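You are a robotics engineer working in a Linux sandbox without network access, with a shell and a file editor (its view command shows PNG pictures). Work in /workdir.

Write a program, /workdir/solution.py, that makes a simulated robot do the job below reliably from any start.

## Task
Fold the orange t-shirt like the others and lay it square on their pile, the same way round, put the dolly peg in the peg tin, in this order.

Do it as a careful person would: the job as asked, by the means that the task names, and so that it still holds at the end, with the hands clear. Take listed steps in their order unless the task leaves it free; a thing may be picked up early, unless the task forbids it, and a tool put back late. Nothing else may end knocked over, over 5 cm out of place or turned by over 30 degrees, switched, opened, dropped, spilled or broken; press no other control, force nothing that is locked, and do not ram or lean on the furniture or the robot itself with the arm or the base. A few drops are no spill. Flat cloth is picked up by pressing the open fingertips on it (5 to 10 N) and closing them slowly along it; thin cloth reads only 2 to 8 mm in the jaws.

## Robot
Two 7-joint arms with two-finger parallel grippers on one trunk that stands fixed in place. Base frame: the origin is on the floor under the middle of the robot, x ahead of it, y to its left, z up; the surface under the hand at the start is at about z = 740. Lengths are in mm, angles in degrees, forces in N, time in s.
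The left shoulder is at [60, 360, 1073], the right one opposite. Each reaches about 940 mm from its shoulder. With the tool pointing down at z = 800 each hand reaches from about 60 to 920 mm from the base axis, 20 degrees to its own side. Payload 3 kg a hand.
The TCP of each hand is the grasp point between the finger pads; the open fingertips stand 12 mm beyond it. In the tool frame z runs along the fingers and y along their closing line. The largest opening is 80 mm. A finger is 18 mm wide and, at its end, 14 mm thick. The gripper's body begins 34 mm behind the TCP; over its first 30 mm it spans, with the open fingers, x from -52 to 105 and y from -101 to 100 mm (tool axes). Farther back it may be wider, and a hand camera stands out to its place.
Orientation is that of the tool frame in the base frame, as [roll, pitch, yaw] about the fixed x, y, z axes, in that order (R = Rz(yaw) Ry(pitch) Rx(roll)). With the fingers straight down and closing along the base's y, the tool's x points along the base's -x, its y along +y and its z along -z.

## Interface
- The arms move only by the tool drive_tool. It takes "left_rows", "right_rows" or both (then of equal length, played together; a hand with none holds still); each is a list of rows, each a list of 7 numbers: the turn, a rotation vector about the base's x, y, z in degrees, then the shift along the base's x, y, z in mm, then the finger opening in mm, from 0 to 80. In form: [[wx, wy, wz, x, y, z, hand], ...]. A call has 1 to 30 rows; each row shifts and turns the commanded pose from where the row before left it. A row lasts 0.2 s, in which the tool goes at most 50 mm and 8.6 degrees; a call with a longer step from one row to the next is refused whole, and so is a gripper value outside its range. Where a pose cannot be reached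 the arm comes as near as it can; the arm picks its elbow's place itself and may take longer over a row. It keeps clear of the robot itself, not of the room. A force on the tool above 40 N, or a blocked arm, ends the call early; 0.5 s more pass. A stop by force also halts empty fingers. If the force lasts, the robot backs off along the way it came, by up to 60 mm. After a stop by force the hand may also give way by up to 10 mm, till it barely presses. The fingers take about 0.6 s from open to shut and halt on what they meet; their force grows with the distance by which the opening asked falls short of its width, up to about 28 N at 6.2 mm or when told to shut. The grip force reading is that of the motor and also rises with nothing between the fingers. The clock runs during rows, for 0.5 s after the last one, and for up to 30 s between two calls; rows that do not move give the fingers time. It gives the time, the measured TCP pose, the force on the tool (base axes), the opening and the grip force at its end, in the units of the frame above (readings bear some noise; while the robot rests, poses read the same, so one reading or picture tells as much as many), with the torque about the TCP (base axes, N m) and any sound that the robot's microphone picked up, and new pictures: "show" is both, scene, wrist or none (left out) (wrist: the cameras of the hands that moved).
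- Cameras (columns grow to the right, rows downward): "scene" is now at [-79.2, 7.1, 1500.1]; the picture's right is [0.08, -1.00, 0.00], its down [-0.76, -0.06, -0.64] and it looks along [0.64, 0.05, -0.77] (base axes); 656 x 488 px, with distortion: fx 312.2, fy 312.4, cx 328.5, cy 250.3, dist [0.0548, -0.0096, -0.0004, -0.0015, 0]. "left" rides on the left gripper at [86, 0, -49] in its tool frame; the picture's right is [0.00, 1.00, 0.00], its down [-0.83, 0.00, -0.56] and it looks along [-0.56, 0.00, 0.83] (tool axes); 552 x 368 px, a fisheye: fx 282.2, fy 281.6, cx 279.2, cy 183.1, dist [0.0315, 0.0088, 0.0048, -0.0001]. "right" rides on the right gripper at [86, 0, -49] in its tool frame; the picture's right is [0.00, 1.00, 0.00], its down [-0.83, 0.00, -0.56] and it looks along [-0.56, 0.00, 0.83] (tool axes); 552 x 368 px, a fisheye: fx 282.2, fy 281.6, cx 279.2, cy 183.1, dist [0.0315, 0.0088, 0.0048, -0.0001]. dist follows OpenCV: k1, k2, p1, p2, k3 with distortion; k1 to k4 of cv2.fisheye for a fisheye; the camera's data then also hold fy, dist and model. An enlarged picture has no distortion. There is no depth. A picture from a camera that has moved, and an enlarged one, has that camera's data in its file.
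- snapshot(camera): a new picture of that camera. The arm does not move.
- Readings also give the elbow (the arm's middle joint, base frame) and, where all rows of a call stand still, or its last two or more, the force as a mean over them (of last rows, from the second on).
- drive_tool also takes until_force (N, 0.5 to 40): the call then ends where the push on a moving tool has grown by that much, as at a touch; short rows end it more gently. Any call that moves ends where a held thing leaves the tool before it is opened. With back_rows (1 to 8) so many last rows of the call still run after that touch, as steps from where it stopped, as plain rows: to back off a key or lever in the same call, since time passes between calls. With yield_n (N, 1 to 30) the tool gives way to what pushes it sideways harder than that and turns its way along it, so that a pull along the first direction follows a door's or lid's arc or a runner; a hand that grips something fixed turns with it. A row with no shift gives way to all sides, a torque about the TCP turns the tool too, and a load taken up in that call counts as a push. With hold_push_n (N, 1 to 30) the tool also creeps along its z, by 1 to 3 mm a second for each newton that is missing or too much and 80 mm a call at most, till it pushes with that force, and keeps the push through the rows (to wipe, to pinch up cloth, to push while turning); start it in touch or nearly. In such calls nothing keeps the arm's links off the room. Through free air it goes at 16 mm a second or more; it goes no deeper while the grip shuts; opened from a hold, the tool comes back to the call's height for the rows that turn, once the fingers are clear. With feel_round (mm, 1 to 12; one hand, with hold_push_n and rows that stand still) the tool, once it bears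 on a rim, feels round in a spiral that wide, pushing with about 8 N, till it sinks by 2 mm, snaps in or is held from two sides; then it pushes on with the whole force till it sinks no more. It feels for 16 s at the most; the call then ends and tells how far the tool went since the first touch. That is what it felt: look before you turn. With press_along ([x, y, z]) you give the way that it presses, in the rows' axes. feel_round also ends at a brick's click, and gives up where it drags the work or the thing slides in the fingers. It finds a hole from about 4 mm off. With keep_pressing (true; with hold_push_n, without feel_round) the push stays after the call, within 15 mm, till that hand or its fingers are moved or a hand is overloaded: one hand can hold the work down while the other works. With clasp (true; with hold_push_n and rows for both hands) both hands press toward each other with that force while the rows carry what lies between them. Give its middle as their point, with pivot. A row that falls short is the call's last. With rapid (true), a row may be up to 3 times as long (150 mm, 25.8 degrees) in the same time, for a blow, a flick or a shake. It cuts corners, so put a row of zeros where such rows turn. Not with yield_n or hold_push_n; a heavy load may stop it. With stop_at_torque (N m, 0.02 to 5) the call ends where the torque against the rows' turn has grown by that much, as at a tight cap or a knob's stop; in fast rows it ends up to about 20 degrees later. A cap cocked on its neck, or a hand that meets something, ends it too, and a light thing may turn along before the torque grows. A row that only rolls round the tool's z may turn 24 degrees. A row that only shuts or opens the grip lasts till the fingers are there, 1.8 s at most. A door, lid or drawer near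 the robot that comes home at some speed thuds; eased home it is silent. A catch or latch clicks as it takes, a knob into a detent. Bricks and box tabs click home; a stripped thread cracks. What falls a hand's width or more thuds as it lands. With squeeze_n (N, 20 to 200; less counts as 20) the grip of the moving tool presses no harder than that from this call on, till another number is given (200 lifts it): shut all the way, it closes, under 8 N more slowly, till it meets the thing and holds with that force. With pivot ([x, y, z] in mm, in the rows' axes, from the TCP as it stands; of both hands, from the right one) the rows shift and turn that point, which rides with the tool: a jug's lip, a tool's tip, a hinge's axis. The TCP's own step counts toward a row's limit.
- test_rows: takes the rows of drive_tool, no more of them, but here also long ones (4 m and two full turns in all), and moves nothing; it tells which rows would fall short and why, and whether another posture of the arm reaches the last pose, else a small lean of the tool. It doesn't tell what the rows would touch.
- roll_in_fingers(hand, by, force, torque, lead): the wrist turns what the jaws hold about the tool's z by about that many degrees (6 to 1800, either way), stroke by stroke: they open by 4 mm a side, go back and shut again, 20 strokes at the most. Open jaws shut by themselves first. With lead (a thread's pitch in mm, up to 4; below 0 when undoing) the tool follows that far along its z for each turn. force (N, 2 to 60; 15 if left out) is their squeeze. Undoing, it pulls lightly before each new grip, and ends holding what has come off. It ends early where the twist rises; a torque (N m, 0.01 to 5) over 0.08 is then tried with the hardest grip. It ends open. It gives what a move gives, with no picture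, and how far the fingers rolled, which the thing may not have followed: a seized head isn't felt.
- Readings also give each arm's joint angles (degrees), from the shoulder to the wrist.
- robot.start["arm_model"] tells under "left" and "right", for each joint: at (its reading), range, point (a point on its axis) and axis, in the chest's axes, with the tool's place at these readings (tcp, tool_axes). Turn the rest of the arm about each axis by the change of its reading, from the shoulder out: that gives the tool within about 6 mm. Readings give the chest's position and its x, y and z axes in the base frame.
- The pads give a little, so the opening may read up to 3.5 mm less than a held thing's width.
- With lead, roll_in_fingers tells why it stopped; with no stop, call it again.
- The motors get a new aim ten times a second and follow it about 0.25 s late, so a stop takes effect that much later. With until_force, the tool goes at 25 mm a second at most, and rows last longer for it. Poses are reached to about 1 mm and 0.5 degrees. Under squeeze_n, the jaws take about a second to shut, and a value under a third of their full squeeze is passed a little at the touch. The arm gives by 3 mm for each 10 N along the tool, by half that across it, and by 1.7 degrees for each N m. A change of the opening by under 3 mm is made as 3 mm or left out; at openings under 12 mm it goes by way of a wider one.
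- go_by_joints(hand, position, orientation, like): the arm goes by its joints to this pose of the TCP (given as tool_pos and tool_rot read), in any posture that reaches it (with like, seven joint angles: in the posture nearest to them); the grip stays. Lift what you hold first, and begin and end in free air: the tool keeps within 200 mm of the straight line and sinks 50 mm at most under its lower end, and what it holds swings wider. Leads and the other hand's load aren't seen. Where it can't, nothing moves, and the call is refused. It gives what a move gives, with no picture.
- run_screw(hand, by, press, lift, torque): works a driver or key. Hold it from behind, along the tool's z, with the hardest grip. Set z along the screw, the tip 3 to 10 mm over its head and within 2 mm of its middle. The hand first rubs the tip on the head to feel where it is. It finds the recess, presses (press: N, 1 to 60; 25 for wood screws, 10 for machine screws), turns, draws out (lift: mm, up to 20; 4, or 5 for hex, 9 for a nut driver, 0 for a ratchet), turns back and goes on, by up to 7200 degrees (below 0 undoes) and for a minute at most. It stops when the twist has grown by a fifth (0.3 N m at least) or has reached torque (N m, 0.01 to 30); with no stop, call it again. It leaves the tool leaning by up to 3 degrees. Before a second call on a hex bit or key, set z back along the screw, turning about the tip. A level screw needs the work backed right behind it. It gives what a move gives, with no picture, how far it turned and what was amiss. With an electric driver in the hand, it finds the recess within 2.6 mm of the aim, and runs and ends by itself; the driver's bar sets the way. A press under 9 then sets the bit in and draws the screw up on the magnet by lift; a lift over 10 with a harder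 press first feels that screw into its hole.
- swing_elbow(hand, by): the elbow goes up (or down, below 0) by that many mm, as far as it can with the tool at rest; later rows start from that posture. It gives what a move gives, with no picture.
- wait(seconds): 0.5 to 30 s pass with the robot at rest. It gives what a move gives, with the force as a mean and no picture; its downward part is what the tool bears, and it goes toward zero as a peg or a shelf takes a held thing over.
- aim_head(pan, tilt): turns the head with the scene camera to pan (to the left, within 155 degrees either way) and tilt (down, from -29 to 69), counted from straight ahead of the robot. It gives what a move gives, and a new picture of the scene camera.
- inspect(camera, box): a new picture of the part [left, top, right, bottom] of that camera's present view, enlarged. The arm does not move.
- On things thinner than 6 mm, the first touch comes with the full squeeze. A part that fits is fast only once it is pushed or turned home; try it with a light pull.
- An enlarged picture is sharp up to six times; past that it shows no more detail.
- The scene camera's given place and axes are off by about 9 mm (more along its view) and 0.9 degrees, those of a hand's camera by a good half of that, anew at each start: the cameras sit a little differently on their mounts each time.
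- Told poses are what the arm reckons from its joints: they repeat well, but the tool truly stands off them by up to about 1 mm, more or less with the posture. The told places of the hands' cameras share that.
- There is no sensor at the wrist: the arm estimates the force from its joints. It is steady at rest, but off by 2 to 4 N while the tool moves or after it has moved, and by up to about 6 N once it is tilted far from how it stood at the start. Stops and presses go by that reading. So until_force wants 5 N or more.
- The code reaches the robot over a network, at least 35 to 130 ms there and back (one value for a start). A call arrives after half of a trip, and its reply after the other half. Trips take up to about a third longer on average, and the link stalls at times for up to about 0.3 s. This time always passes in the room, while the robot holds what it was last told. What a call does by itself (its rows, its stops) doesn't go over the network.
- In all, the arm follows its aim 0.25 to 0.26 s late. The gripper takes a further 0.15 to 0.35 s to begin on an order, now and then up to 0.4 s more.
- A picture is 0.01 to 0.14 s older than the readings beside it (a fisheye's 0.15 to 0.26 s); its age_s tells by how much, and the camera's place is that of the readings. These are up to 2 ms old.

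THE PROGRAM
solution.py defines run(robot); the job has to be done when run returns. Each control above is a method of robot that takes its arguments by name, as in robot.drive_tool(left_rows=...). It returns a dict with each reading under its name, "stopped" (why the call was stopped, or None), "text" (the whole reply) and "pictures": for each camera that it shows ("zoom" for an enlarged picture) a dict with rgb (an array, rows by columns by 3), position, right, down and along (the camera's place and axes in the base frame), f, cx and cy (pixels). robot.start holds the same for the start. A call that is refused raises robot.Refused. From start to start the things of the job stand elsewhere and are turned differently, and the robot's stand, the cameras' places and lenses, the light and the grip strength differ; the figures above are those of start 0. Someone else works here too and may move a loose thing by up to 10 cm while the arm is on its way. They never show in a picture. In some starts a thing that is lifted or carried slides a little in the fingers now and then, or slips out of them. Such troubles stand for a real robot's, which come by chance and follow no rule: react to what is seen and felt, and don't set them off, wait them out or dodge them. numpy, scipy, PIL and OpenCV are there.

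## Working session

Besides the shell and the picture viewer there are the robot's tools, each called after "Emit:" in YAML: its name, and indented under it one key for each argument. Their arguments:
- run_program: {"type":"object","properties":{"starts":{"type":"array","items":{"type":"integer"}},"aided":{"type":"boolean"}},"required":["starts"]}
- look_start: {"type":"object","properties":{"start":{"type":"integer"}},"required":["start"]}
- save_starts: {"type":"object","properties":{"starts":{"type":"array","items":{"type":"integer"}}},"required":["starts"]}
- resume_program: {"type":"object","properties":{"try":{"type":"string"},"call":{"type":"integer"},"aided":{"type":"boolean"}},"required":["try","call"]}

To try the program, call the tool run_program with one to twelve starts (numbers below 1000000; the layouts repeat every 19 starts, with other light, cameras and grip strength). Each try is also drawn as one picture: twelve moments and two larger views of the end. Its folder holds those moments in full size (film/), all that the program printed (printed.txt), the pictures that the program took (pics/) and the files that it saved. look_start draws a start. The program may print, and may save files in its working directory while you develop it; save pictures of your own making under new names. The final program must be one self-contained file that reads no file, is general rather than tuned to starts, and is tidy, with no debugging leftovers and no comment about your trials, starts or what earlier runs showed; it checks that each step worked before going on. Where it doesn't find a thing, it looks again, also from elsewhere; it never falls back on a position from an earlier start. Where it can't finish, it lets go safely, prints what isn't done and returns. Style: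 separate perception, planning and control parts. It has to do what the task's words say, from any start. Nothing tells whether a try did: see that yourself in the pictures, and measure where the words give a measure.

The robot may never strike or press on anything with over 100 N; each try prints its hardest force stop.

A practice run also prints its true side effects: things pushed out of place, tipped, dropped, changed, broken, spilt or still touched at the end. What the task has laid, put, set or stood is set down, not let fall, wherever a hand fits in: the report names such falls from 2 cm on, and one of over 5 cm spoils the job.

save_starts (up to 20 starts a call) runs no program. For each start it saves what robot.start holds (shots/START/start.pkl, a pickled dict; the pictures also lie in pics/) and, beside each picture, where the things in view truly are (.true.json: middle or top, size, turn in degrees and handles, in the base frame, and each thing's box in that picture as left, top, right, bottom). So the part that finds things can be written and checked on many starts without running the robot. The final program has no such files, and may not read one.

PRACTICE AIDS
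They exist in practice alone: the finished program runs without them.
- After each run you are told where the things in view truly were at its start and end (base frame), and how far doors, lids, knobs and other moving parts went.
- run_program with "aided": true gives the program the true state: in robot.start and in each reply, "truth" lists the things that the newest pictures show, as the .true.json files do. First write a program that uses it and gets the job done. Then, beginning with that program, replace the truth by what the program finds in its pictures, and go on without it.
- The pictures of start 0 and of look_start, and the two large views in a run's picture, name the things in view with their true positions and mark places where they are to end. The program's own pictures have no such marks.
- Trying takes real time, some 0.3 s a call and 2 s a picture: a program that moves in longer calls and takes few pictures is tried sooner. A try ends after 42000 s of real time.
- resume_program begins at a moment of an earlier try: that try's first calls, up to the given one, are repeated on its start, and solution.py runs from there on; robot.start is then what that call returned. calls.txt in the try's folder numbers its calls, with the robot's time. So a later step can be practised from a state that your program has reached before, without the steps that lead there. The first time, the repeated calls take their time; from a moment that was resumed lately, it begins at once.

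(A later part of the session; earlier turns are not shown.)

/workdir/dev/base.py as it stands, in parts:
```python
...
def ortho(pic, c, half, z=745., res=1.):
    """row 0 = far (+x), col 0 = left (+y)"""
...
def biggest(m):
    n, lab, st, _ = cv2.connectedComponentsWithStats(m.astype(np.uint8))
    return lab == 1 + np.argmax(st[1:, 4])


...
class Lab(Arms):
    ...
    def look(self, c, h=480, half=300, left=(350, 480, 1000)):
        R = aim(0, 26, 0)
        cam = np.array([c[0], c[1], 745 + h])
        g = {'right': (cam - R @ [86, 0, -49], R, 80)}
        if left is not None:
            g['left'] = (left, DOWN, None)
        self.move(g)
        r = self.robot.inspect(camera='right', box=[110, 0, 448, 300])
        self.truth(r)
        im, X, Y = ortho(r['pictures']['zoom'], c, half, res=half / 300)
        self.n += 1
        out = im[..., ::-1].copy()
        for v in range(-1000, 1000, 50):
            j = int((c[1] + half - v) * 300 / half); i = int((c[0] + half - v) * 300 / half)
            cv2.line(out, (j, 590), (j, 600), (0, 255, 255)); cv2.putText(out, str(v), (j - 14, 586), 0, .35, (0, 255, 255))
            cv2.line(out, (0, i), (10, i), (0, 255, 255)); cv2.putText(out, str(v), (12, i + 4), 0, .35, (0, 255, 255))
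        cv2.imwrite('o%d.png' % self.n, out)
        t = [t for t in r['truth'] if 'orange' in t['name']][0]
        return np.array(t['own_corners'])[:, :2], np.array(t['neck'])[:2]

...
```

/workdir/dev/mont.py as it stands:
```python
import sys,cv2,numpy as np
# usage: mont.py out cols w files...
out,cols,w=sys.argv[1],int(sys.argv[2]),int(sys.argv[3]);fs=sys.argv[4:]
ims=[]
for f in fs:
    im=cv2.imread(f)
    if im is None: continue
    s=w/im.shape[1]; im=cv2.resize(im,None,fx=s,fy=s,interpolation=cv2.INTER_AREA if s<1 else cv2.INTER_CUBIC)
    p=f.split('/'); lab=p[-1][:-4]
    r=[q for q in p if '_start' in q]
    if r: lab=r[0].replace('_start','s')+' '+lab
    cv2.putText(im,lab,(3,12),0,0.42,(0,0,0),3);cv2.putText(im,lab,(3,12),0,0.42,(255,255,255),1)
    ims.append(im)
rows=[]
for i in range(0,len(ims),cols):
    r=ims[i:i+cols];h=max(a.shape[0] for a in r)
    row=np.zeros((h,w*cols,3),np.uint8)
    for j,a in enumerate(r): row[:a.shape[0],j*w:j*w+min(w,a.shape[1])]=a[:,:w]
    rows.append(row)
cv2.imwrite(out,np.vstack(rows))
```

View /workdir/pics/a.png

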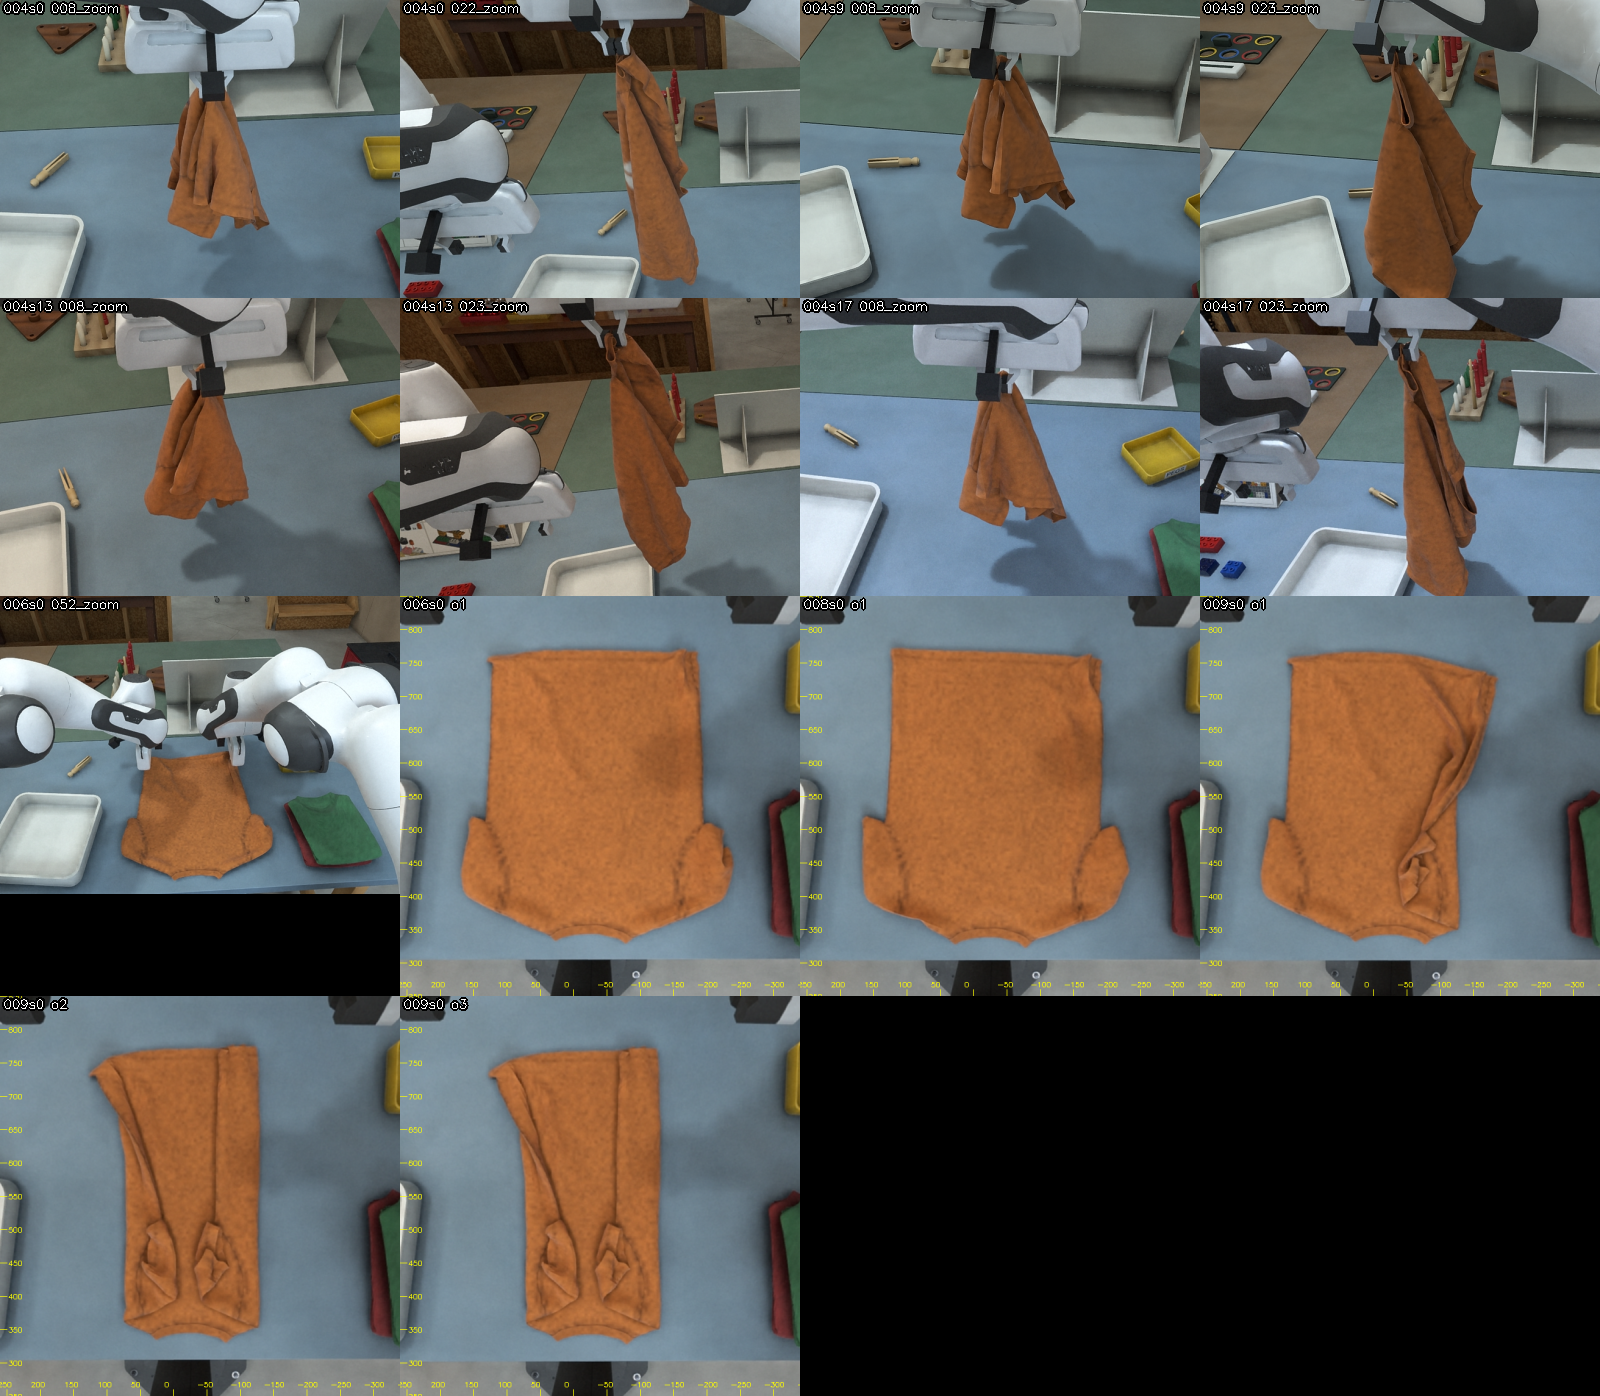

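```bash
cd /workdir && cat > dev/lay.py <<'E'
import json,glob,pickle,sys
sys.argv=['x']
import os
os.chdir('/tmp'); exec(open('/workdir/dev/base.py').read()); os.chdir('/workdir')
ims=[]
for s in range(19):
    t=json.load(open(glob.glob(f'shots/{s}/pics/*scene*.true.json')[0]))['things']
    st=pickle.load(open(f'shots/{s}/start.pkl','rb'))
    pic=st['pictures']['scene']
    out=[]
    for k in ('basket','peg tin','dolly peg'):
        for x in t:
            if k in x['name']: out.append(f"{k}:{[int(v) for v in x.get('centre',x.get('top'))[:2]]},{x.get('yaw')}")
    im,X,Y=ortho(pic,(650,-100),900,z=780,res=3)
    h=cv2.cvtColor(im,cv2.COLOR_RGB2HSV)
    m=(h[...,0]>60)&(h[...,0]<90)&(h[...,1]>80)&(X<720)&(X>250)&(Y<-100)&(Y>-880)
    m=biggest(m)
    out.append(f"pile {X[m].mean():.0f},{Y[m].mean():.0f} a={m.sum()*9}")
    print(s,*out)
    im,X,Y=ortho(pic,(650,-100),900,z=742,res=4.5)
    im=im[100:300].copy()
    for y in (360,-360):
        cv2.circle(im,(int((800-y)/4.5),int((1100-60)/4.5)),int(858/4.5),(255,255,0),1)
    cv2.putText(im,str(s),(3,15),0,.6,(255,0,0),2)
    ims.append(im[...,::-1])
ims.append(ims[0]*0)
cv2.imwrite('pics/a.png',np.vstack([np.hstack(ims[i:i+4]) for i in range(0,20,4)]))
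E
python dev/lay.py; python - <<'E'
import pickle
st=pickle.load(open('/workdir/shots/0/start.pkl','rb'))
import pprint; print(st['arm_model']['left'])
print(st.keys())
E
```

```text
0 basket:[461, 349],-97.0 peg tin:[719, -389],-93.0 dolly peg:[739, 318],-33.0 pile 411,-403 a=34434
1 basket:[438, 210],-81.0 peg tin:[655, -455],-111.0 dolly peg:[697, 242],25.0 pile 398,-493 a=31896
2 basket:[582, 403],-93.0 peg tin:[815, -405],-77.0 dolly peg:[740, 235],-168.0 pile 683,-691 a=5931
3 basket:[488, 73],-82.0 peg tin:[745, -639],-110.0 dolly peg:[774, 2],-132.0 pile 404,-712 a=32418
4 basket:[411, 41],-91.0 peg tin:[698, -649],-93.0 peg tin:[698, -649],-93.0 dolly peg:[650, -79],-1.0 pile 375,-722 a=21465
5 basket:[407, 195],-99.0 peg tin:[629, -454],-100.0 peg tin:[629, -454],-100.0 dolly peg:[602, 137],-119.0 pile 395,-569 a=29061
6 basket:[553, 399],-85.0 peg tin:[856, -358],-79.0 dolly peg:[760, 419],105.0 pile 517,-384 a=27027
7 basket:[531, 204],-82.0 peg tin:[763, -512],-63.0 dolly peg:[803, 255],-41.0 pile 468,-535 a=33084
8 basket:[488, 330],-63.0 peg tin:[770, -360],-61.0 dolly peg:[754, 283],-119.0 pile 433,-360 a=28035
9 basket:[494, 472],-61.0 peg tin:[659, -276],-54.0 peg tin:[659, -276],-54.0 dolly peg:[718, 358],101.0 pile 387,-299 a=36468
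10 basket:[555, 341],-84.0 peg tin:[864, -400],-108.0 dolly peg:[760, 307],47.0 pile 490,-409 a=12456
11 basket:[540, 461],-104.0 peg tin:[744, -221],-90.0 peg tin:[744, -221],-90.0 dolly peg:[762, 455],-142.0 pile 440,-299 a=35658
12 basket:[460, 433],-72.0 peg tin:[672, -351],-73.0 dolly peg:[714, 369],-75.0 pile 420,-368 a=32463
13 basket:[408, 301],-85.0 peg tin:[681, -466],-74.0 dolly peg:[608, 197],19.0 pile 384,-447 a=29268
14 basket:[500, 403],-86.0 peg tin:[705, -448],-105.0 dolly peg:[734, 360],-137.0 pile 436,-402 a=34047
15 basket:[529, 164],-89.0 peg tin:[693, -548],-60.0 dolly peg:[736, 169],68.0 pile 436,-630 a=32238
16 basket:[434, 104],-118.0 peg tin:[653, -534],-114.0 dolly peg:[722, 54],-114.0 pile 368,-670 a=33336
17 basket:[403, 433],-94.0 peg tin:[669, -223],-60.0 peg tin:[669, -223],-60.0 dolly peg:[681, 451],-121.0 pile 376,-286 a=34002
18 basket:[511, 325],-87.0 peg tin:[784, -487],-111.0 dolly peg:[700, 282],-138.0 pile 475,-446 a=28737
{'at': [-8.04, -32.84, 0.45, 153.84, 0.3, 59.01, -7.82], 'range': [[-164.0, 164.0], [-99.0, 99.0], [-164.0, 164.0], [6.0, 174.0], [-164.0, 164.0], [-33.0, 179.0], [-209.0, 119.0]], 'point': [[60.0, 360.0, 0.0], [60.0, 360.0, 0.0], [-109.7, 336.0, 265.5], [-41.0, 345.1, 310.2], [327.3, 395.2, 183.2], [327.3, 395.2, 183.2], [414.5, 407.1, 76.2]], 'axis': [[0.0, 0.0, -1.0], [-0.1398, 0.9902, 0.0], [0.537, 0.0758, -0.8402], [-0.1333, 0.9911, 0.0043], [-0.8492, -0.1164, 0.515], [-0.1359, 0.9907, -0.0002], [0.0001, 0.0002, 1.0]], 'slides': [False, False, False, False, False, False, False], 'tcp': [414.5, 407.1, -23.8], 'tool_axes': [[-1.0, 0.0001, 0.0001], [0.0001, 1.0, -0.0002], [-0.0001, -0.0002, -1.0]]}
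dict_keys(['stopped', 'text', 't', 'left_tool_pos', 'left_tool_rot', 'left_contact_force', 'left_ft_torque', 'left_opening', 'left_gripper_force', 'left_joint angles', 'left_elbow', 'right_tool_pos', 'right_tool_rot', 'right_contact_force', 'right_ft_torque', 'right_opening', 'right_gripper_force', 'right_joint angles', 'right_elbow', 'chest position', 'chest axes', 'head pan, tilt', 'pictures', 'arm_model'])
```

View /workdir/pics/a.png

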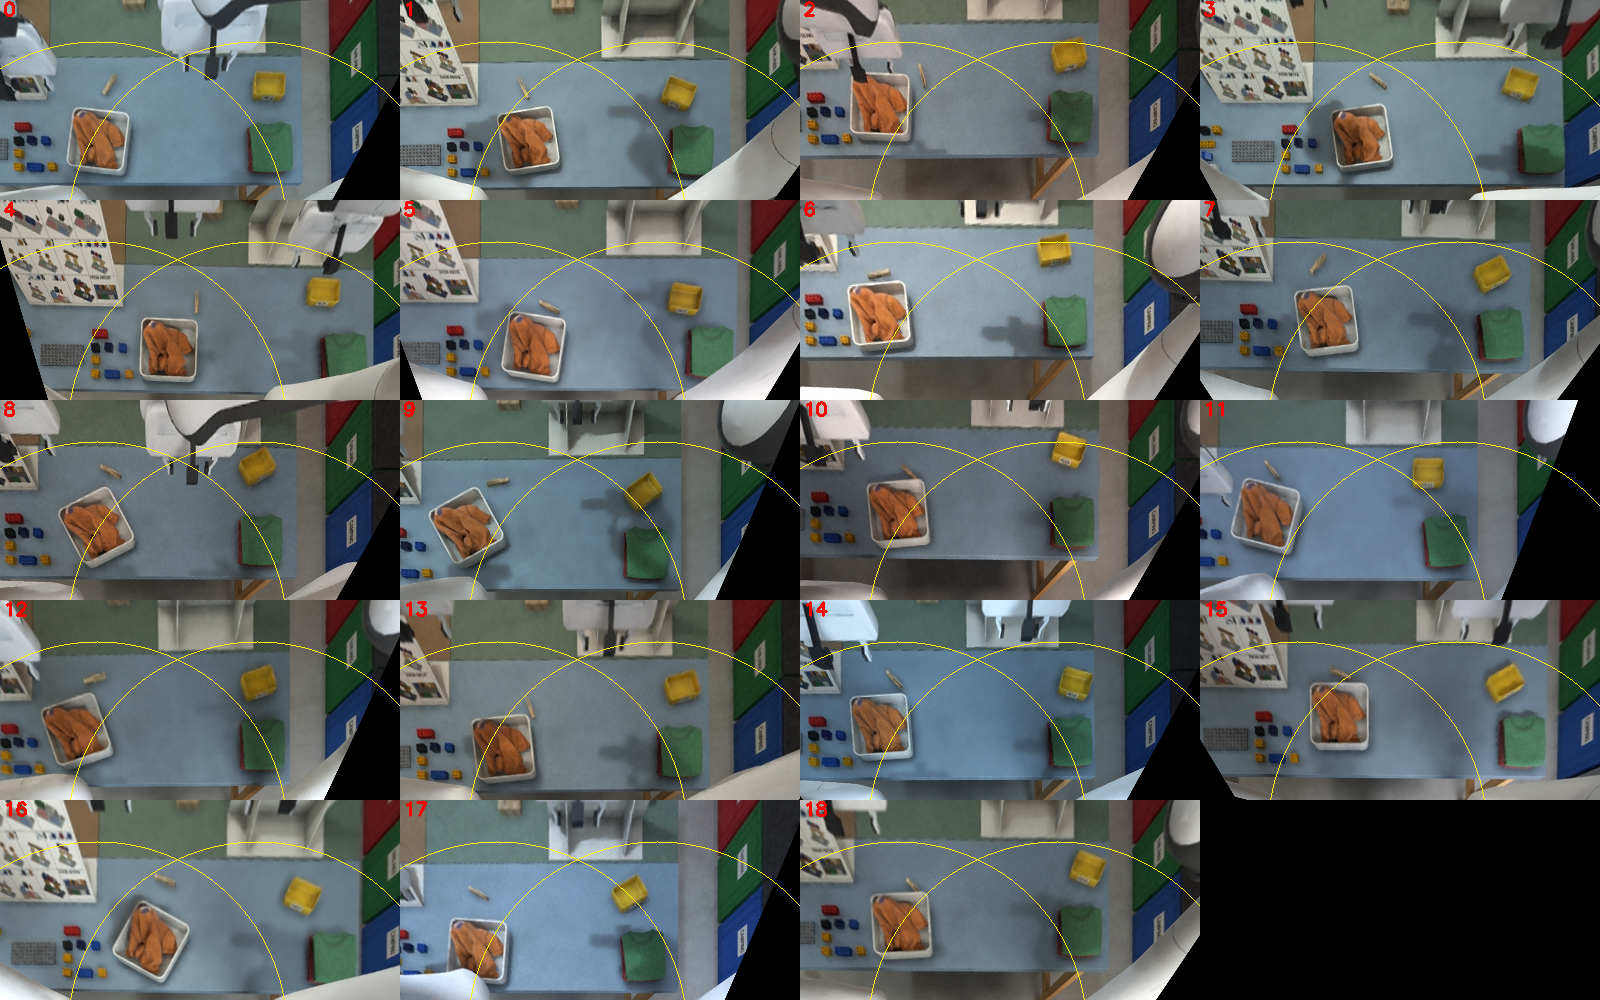

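```bash
cd /workdir && for s in 9 0 13 17; do grep -v TRUTH runs/004_start$s/printed.txt | tail -8 | head -4 | cut -c1-330; echo; done; cat runs/009_start0/pics/$(ls runs/009_start0/pics | grep zoom.json | tail -1); python -c "
import cv2,glob
print(cv2.imread(sorted(glob.glob('runs/009_start0/pics/*zoom.png'))[-1]).shape)"; cat start0/pics/000_right.json; python dev/mont.py pics/a.png 3 552 start0/pics/000_right.png $(ls runs/018_start0/pics/*zoom.png | tail -1) runs/016_start0/o2.png
```

```text
 t=51.2 real=230 None ('l', [481.6, 106.5, 772.6], [-179.9, 0.1, 180.0], [-1.3, 2.6, 1.2], 45.1, 0.2) ('r', [534.0, -237.1, 880.7], [-179.9, 0.2, -180.0], [1.3, 0.0, 2.2], 3.8, 7.7)
 t=52.8 real=241 stopped in row 5 (left hand): the force on the tool changed by as much as was asked; the commanded pose now lies on the row's line, as far along as the tool got ('l', [482.6, 107.1, 761.1], [-179.6, 0.1, -180.0], [1.3, 2.9, 4.5], 45.1, 0.2) ('r', [533.8, -237.3, 880.8], [-179.9, 0.2, -180.0], [-1.0, -0.2, 2.5], 
 t=61.6 real=351 None ('l', [482.7, 106.9, 758.2], [-180.0, 0.3, 179.8], [0.9, -0.6, 7.0], 5.7, 4.8) ('r', [534.0, -237.2, 880.7], [-179.9, 0.2, -180.0], [-0.2, 1.3, 2.0], 3.8, 7.4)
 t=65.0 real=391 None ('l', [612.3, 339.5, 1149.8], [-179.7, 0.1, 179.6], [-0.2, -6.8, -0.9], 6.5, 5.9) ('r', [612.7, -114.5, 1151.5], [179.5, 0.3, -179.8], [-0.6, 9.8, 1.5], 3.5, 25.4)

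 t=40.3 real=176 None ('l', [553.9, 37.9, 773.0], [179.9, 0.0, 179.9], [0.8, 0.7, 1.5], 45.0, 0.0) ('r', [502.2, -360.0, 879.2], [179.8, 0.1, 180.0], [-0.1, 0.1, 0.8], 2.1, 27.2)
 t=42.0 real=184 stopped in row 6 (left hand): the force on the tool changed by as much as was asked; the commanded pose now lies on the row's line, as far along as the tool got ('l', [553.6, 37.5, 755.1], [179.9, 0.0, 179.9], [0.6, 0.5, 2.0], 45.0, 0.0) ('r', [502.2, -360.0, 879.2], [179.8, 0.1, 180.0], [0.1, 0.3, 0.6], 2.1, 28
 t=46.0 real=207 None ('l', [553.4, 36.9, 754.6], [179.9, 0.3, -179.9], [1.4, -0.3, 7.2], 3.4, 28.6) ('r', [502.3, -360.0, 879.2], [179.8, 0.1, 180.0], [0.1, -0.1, 0.6], 2.1, 28.4)
 t=48.6 real=225 None ('l', [580.3, 219.4, 1147.2], [-179.9, 0.1, -179.9], [-0.1, -3.7, 0.0], 3.4, 28.3) ('r', [580.8, -238.7, 1151.6], [179.7, 0.0, -179.9], [-0.5, 3.7, -1.1], 2.3, 28.4)

 t=51.3 real=247 None ('l', [435.4, -2.3, 771.4], [-180.0, 0.0, -180.0], [-0.2, -0.1, -0.3], 44.9, 0.0) ('r', [447.9, -409.2, 879.2], [-180.0, 0.0, -179.9], [-0.2, 0.7, -1.3], 4.4, 43.4)
 t=53.1 real=260 stopped in row 6 (left hand): the force on the tool changed by as much as was asked; the commanded pose now lies on the row's line, as far along as the tool got ('l', [435.9, -2.9, 756.4], [-179.8, 0.1, -179.9], [0.2, -0.7, 1.5], 44.9, 0.0) ('r', [447.8, -409.1, 879.2], [179.9, 0.0, -179.9], [-0.7, 1.1, -1.0], 4
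 t=55.2 real=274 None ('l', [435.8, -3.5, 755.5], [-179.9, 0.3, 179.8], [0.6, 0.1, 6.3], 2.7, 43.0) ('r', [447.9, -409.0, 879.2], [179.9, 0.0, -179.9], [-0.6, 1.6, -1.2], 4.4, 44.0)
 t=57.9 real=300 None ('l', [527.2, 171.8, 1147.7], [-179.9, -0.2, -179.9], [-0.9, -1.5, -1.1], 2.7, 44.1) ('r', [527.5, -288.3, 1149.9], [179.9, -0.1, -179.9], [-0.5, 2.3, -0.7], 4.4, 44.1)

 t=54.5 real=270 None ('l', [524.6, 100.6, 771.6], [-180.0, -0.1, 179.9], [1.1, 0.9, -0.5], 45.0, 0.1) ('r', [443.3, -276.1, 880.1], [179.9, 0.0, -179.8], [-1.1, -1.4, 1.0], 5.2, 8.1)
 t=56.2 real=286 stopped in row 5 (left hand): the force on the tool changed by as much as was asked; the commanded pose now lies on the row's line, as far along as the tool got ('l', [524.5, 101.6, 756.7], [-179.8, 0.0, 179.9], [1.4, 0.8, 1.9], 45.0, 0.6) ('r', [443.4, -276.0, 880.1], [179.9, 0.0, -179.9], [-2.2, -1.3, 0.1], 5.
 t=63.8 real=400 None ('l', [524.4, 100.4, 755.8], [-179.9, 0.3, -179.8], [-0.2, 0.9, 7.2], 6.2, 7.2) ('r', [443.4, -276.0, 880.1], [179.9, 0.0, -179.9], [-2.0, -1.0, 0.2], 5.2, 8.2)
 t=66.8 real=452 None ('l', [522.5, 301.8, 1147.6], [-179.7, 0.1, 180.0], [1.0, -7.4, -2.6], 6.4, 8.4) ('r', [523.0, -153.8, 1151.7], [179.5, 0.1, -179.5], [-1.8, 6.4, -1.7], 4.2, 40.5)

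{"position": [550.4, -38.7, 1225.7], "right": [0.0041, 1.0, -0.0006], "down": [0.9892, -0.004, 0.1465], "along": [0.1465, -0.0012, -0.9892], "f": 351.9, "cx": 276.2, "cy": 338.6, "age_s": 0.173}(552, 552, 3)
{"position": [320.5, -53.2, 1149.5], "right": [-0.0013, 1.0, -0.001], "down": [0.8266, 0.0017, 0.5627], "along": [0.5627, -0.0002, -0.8266], "f": 282.2, "cx": 279.2, "cy": 183.1, "fy": 281.6, "dist": [0.0315, 0.0088, 0.0048, -0.0001], "model": "fisheye", "age_s": 0.199}
```

View /workdir/pics/a.png

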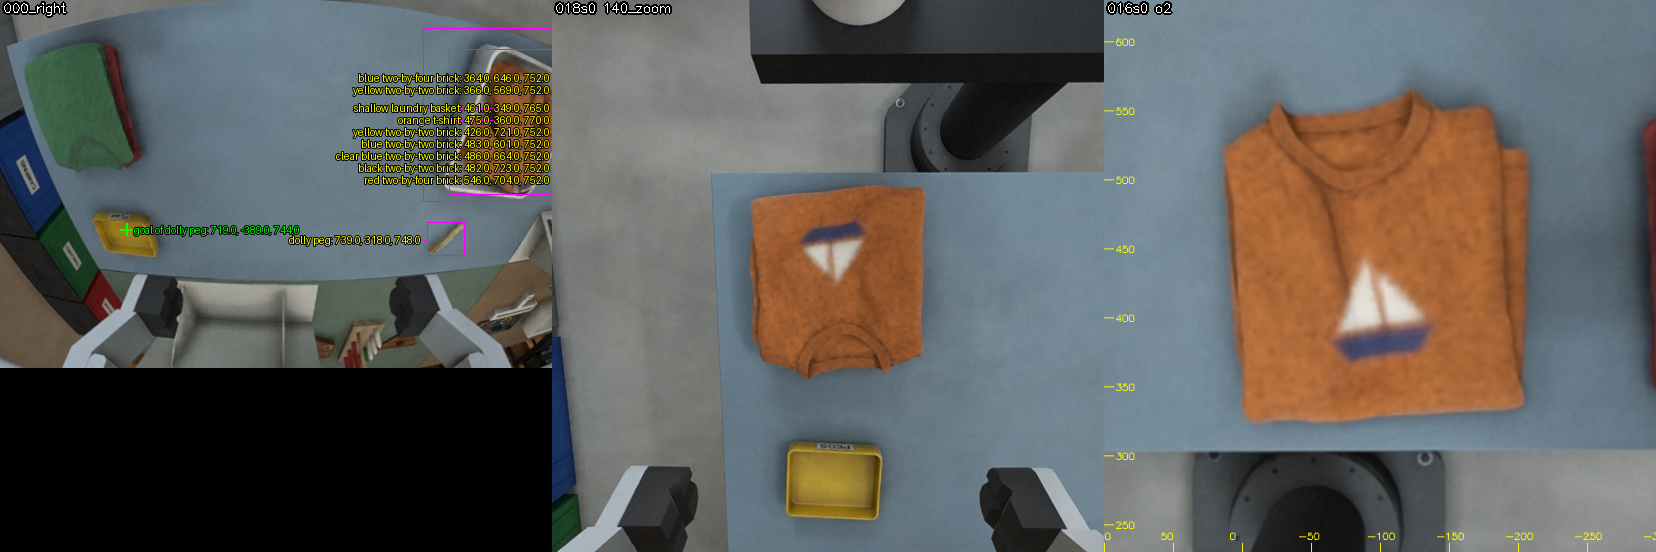

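```bash
mkdir -p /workdir/src && cd /workdir && cat > src/a_common.py <<'E'
"""Fold the orange t-shirt, lay it on the pile of folded shirts, then put the dolly peg in its tin.

Lengths are in mm and angles in degrees, in the base frame. A hand's pose is the vector
[x, y, z, yaw, lean_x, lean_y]: the fingers point down, turned by yaw, and the top of the
hand leans toward (lean_x, lean_y) by that vector's length.
"""
import itertools
from collections import namedtuple

import cv2
import numpy as np
from scipy import ndimage, optimize
from scipy.spatial.transform import Rotation

TABLE = 740.0
HANDS = ('left', 'right')
SIDE = {'left': 1.0, 'right': -1.0}
OTHER = {'left': 'right', 'right': 'left'}
DOWN = np.diag([-1.0, 1.0, -1.0])
CAMERA = np.array([86.0, 0.0, -49.0])
OPEN = 80.0


class Setback(Exception):
    """A step did not work; the job lets go, looks again and goes on from what it sees."""


def unit(angle):
    return np.array([np.cos(np.radians(angle)), np.sin(np.radians(angle))])


def heading(vector):
    return np.degrees(np.arctan2(vector[1], vector[0]))


def wrap(angle, period=360.0):
    return (angle + period / 2) % period - period / 2


def length(vectors):
    return np.linalg.norm(vectors, axis=-1)


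def turned(points, angle):
    c, s = unit(angle)
    return np.asarray(points, float) @ np.array([[c, s], [-s, c]])


def make_pose(point, z, yaw, lean=(0.0, 0.0)):
    return np.array([point[0], point[1], z, yaw, lean[0], lean[1]], float)


def at_height(pose, z):
    return make_pose(pose, z, pose[3], pose[4:])


def tool_axes(pose):
    lean = Rotation.from_rotvec([-pose[5], pose[4], 0.0], degrees=True)
    return (lean * Rotation.from_euler('z', pose[3], degrees=True)).as_matrix() @ DOWN


class Frame(namedtuple('Frame', 'origin angle')):
    """A place and a direction on the table."""

    def to_table(self, points):
        return self.origin + turned(points, self.angle)

    def from_table(self, points):
        return turned(np.asarray(points) - self.origin, -self.angle)


E
cat > src/b1_view.py <<'E'
# ======================================================================================
# Perception
# ======================================================================================

class Grid:
    """A raster on the table: columns run along x and rows along y."""

    def __init__(self, low, high, cell):
        self.low, self.cell = np.array(low, float), cell
        self.points = np.stack(np.meshgrid(*(np.arange(a, b, cell) for a, b in zip(low, high))), -1)

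    def place(self, cells):
        return self.low + np.asarray(cells, float) * self.cell

    def cells(self, points):
        return (np.asarray(points) - self.low) / self.cell

    def read(self, image, points):
        cells = self.cells(points)
        return ndimage.map_coordinates(image, [cells[..., 1], cells[..., 0]], order=1, mode='nearest')

    def fill(self, *polygons):
        image = np.zeros(self.points.shape[:2], np.uint8)
        for polygon in polygons:
            if len(polygon) > 2:
                cv2.fillPoly(image, [np.round(self.cells(polygon) * 16).astype(np.int32)], 1, shift=4)
        return image > 0

    def outline(self, mask):
        contours, _ = cv2.findContours(mask.astype(np.uint8), cv2.RETR_EXTERNAL, cv2.CHAIN_APPROX_NONE)
        return self.place(max(contours, key=len)[:, 0])


class View:
    """A picture of a hand's camera; mount is that camera's shift and turn off its told place."""

    def __init__(self, picture, pose, mount):
        tool = tool_axes(pose)
        told = np.column_stack([picture['right'], picture['down'], picture['along']])
        self.rgb = np.ascontiguousarray(picture['rgb'])
        self.origin = np.array(picture['position']) + tool @ mount[:3]
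        self.axes = Rotation.from_rotvec(tool @ mount[3:], degrees=True).as_matrix() @ told
        self.centre = np.array([picture['cx'], picture['cy']])
        self.focal = np.array([picture['f'], picture.get('fy', picture['f'])])
        self.fisheye = picture['dist'] if picture.get('model') == 'fisheye' else None

    def _radius(self, angle):
        if self.fisheye is None:
            return np.tan(np.minimum(angle, 1.5))
        return angle * np.polyval([*self.fisheye[::-1], 1.0], angle ** 2)

    def rays(self, pixels):
        flat = (pixels - self.centre) / self.focal
        radius = length(flat) + 1e-9
        angles = np.linspace(0.0, 1.4, 500)
        angle = np.interp(radius, self._radius(angles), angles)
        return np.column_stack([flat * (np.sin(angle) / radius)[:, None], np.cos(angle)]) @ self.axes.T

    def from_above(self, grid, z):
        """The picture laid on the level z, and where it shows that level clear of the open fingers."""
        points = np.dstack([grid.points, np.full(grid.points.shape[:2], z)])
        local = (points - self.origin) @ self.axes
        across = length(local[..., :2]) + 1e-9
        scale = self._radius(np.arctan2(across, local[..., 2])) / across
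        pixels = (self.centre + self.focal * local[..., :2] * scale[..., None]).astype(np.float32)
        inside = np.all((pixels > 1) & (pixels < np.array(self.rgb.shape[1::-1]) - 2), -1)
        fingers = (local[..., 1] > 0.31 * local[..., 2]) & (np.abs(local[..., 0]) > 0.28 * local[..., 2])
        return cv2.remap(self.rgb, pixels, None, cv2.INTER_LINEAR), inside & ~fingers


def find_mount(shots):
    """How a hand's camera sits, from pictures at several poses: rays to one feature must meet."""
    sift = cv2.SIFT_create(contrastThreshold=0.015)
    features = []
    for picture, _ in shots:
        grey = cv2.cvtColor(np.ascontiguousarray(picture['rgb']), cv2.COLOR_RGB2GRAY)
        spots, looks = sift.detectAndCompute(grey[:int(0.74 * len(grey))], None)
        features.append((np.array([spot.pt for spot in spots]) - 0.25, looks))
    pairs = []
    for i, j in itertools.combinations(range(len(shots)), 2):
        if min(len(features[i][0]), len(features[j][0])) > 1:
            matches = [a for a, b in cv2.BFMatcher().knnMatch(features[i][1], features[j][1], k=2)
                       if a.distance < 0.75 * b.distance]
            pairs.append((i, j, features[i][0][[m.queryIdx for m in matches]],
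                          features[j][0][[m.trainIdx for m in matches]]))

    def misses(mount):
        views = [View(picture, pose, mount) for picture, pose in shots]
        gaps = [np.zeros(0)]
        for i, j, first, second in pairs:
            base = views[j].origin - views[i].origin
            a, b = views[i].rays(first), views[j].rays(second)
            spread = np.hypot(length(np.cross(a, base)), length(np.cross(b, base)))
            gaps.append(views[i].focal[0] * (np.cross(a, b) @ base) / (spread + 1e-6))
        return np.concatenate(gaps)

    mount, usual = np.zeros(6), np.array([4.0, 4.0, 4.0, 0.4, 0.4, 0.4])
    for limit in (10.0, 2.5, 1.2):
        good = np.abs(misses(mount)) < limit
        mount = optimize.least_squares(lambda m: np.r_[misses(m)[good] / 0.5, m / usual], mount,
                                       loss='soft_l1', x_scale=usual).x
    return mount


E
cat > dev/t1.py <<'E'
import pickle
SHOULDER = {hand: np.array([60.0, 360.0 * side, 1073.0]) for hand, side in SIDE.items()}

def yaw_middle(hand, point):
    return heading(point[:2] - SHOULDER[hand][:2]) - 45.0 * SIDE[hand]

class Arms:
    def __init__(self, robot):
        self.robot, self.reading = robot, robot.start
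        self.jaws = dict.fromkeys(HANDS, OPEN)

    def pose(self, hand):
        point = np.array(self.reading[hand + '_tool_pos'], float)
        axes = Rotation.from_euler('xyz', self.reading[hand + '_tool_rot'], degrees=True).as_matrix()
        up = -axes[:, 2]
        pose = make_pose(point, point[2], 0.0, unit(heading(up)) * np.degrees(np.arctan2(length(up[:2]), up[2])))
        spin = tool_axes(pose).T @ axes
        middle = yaw_middle(hand, point)
        pose[3] = middle + wrap(-heading(spin[:, 0]) - middle)
        return pose

    def follow(self, ways, step=45.0, rest=0, **options):
        now = {hand: self.pose(hand) for hand in ways}
        rows = {hand: [] for hand in ways}
        for goals in zip(*ways.values()):
            change = {hand: goal - now[hand] for hand, goal in zip(ways, goals)}
            count = int(max(max(length(d[:3]) / step, length(d[3:]) / 7.5) for d in change.values())) + 1
            for hand in ways:
                for _ in range(count):
                    then = now[hand] + change[hand] / count
                    turn = Rotation.from_matrix(tool_axes(then) @ tool_axes(now[hand]).T).as_rotvec(degrees=True)
                    rows[hand].append([*map(float, turn), *map(float, then[:3] - now[hand][:3]), self.jaws[hand]])
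                    now[hand] = then
        for hand in ways:
            rows[hand] += [[0.0] * 6 + [self.jaws[hand]]] * rest
        total = len(rows[hand])
        for first in range(0, total, 30):
            self.reading = self.robot.drive_tool(**{hand + '_rows': rows[hand][first:first + 30] for hand in ways}, **options)


def above(point, height, yaw):
    pose = make_pose(point, TABLE + height, yaw, 24.0 * unit(yaw))
    pose[:3] -= tool_axes(pose) @ CAMERA
    return pose


def run(robot):
    A = Arms(robot)
    shots = {h: [(robot.start['pictures'][h], A.pose(h))] for h in HANDS}
    for x, y, height, yaw in ((430, 280, 460, 0), (500, 480, 520, 90), (600, 300, 580, 170)):
        goal = {h: [above((x, y * SIDE[h]), height, -yaw * SIDE[h])] for h in HANDS}
        A.follow(goal, rest=2, show='wrist')
        for h in HANDS:
            shots[h].append((A.reading['pictures'][h], A.pose(h)))
        print(A.reading['stopped'], [round(float(np.abs(A.pose(h) - goal[h][0]).max()), 1) for h in HANDS], end=' ')
    pickle.dump(shots, open('shots.pkl', 'wb'))
E
cat src/a_common.py src/b1_view.py dev/t1.py > solution.py
```

```text
(no output)
```

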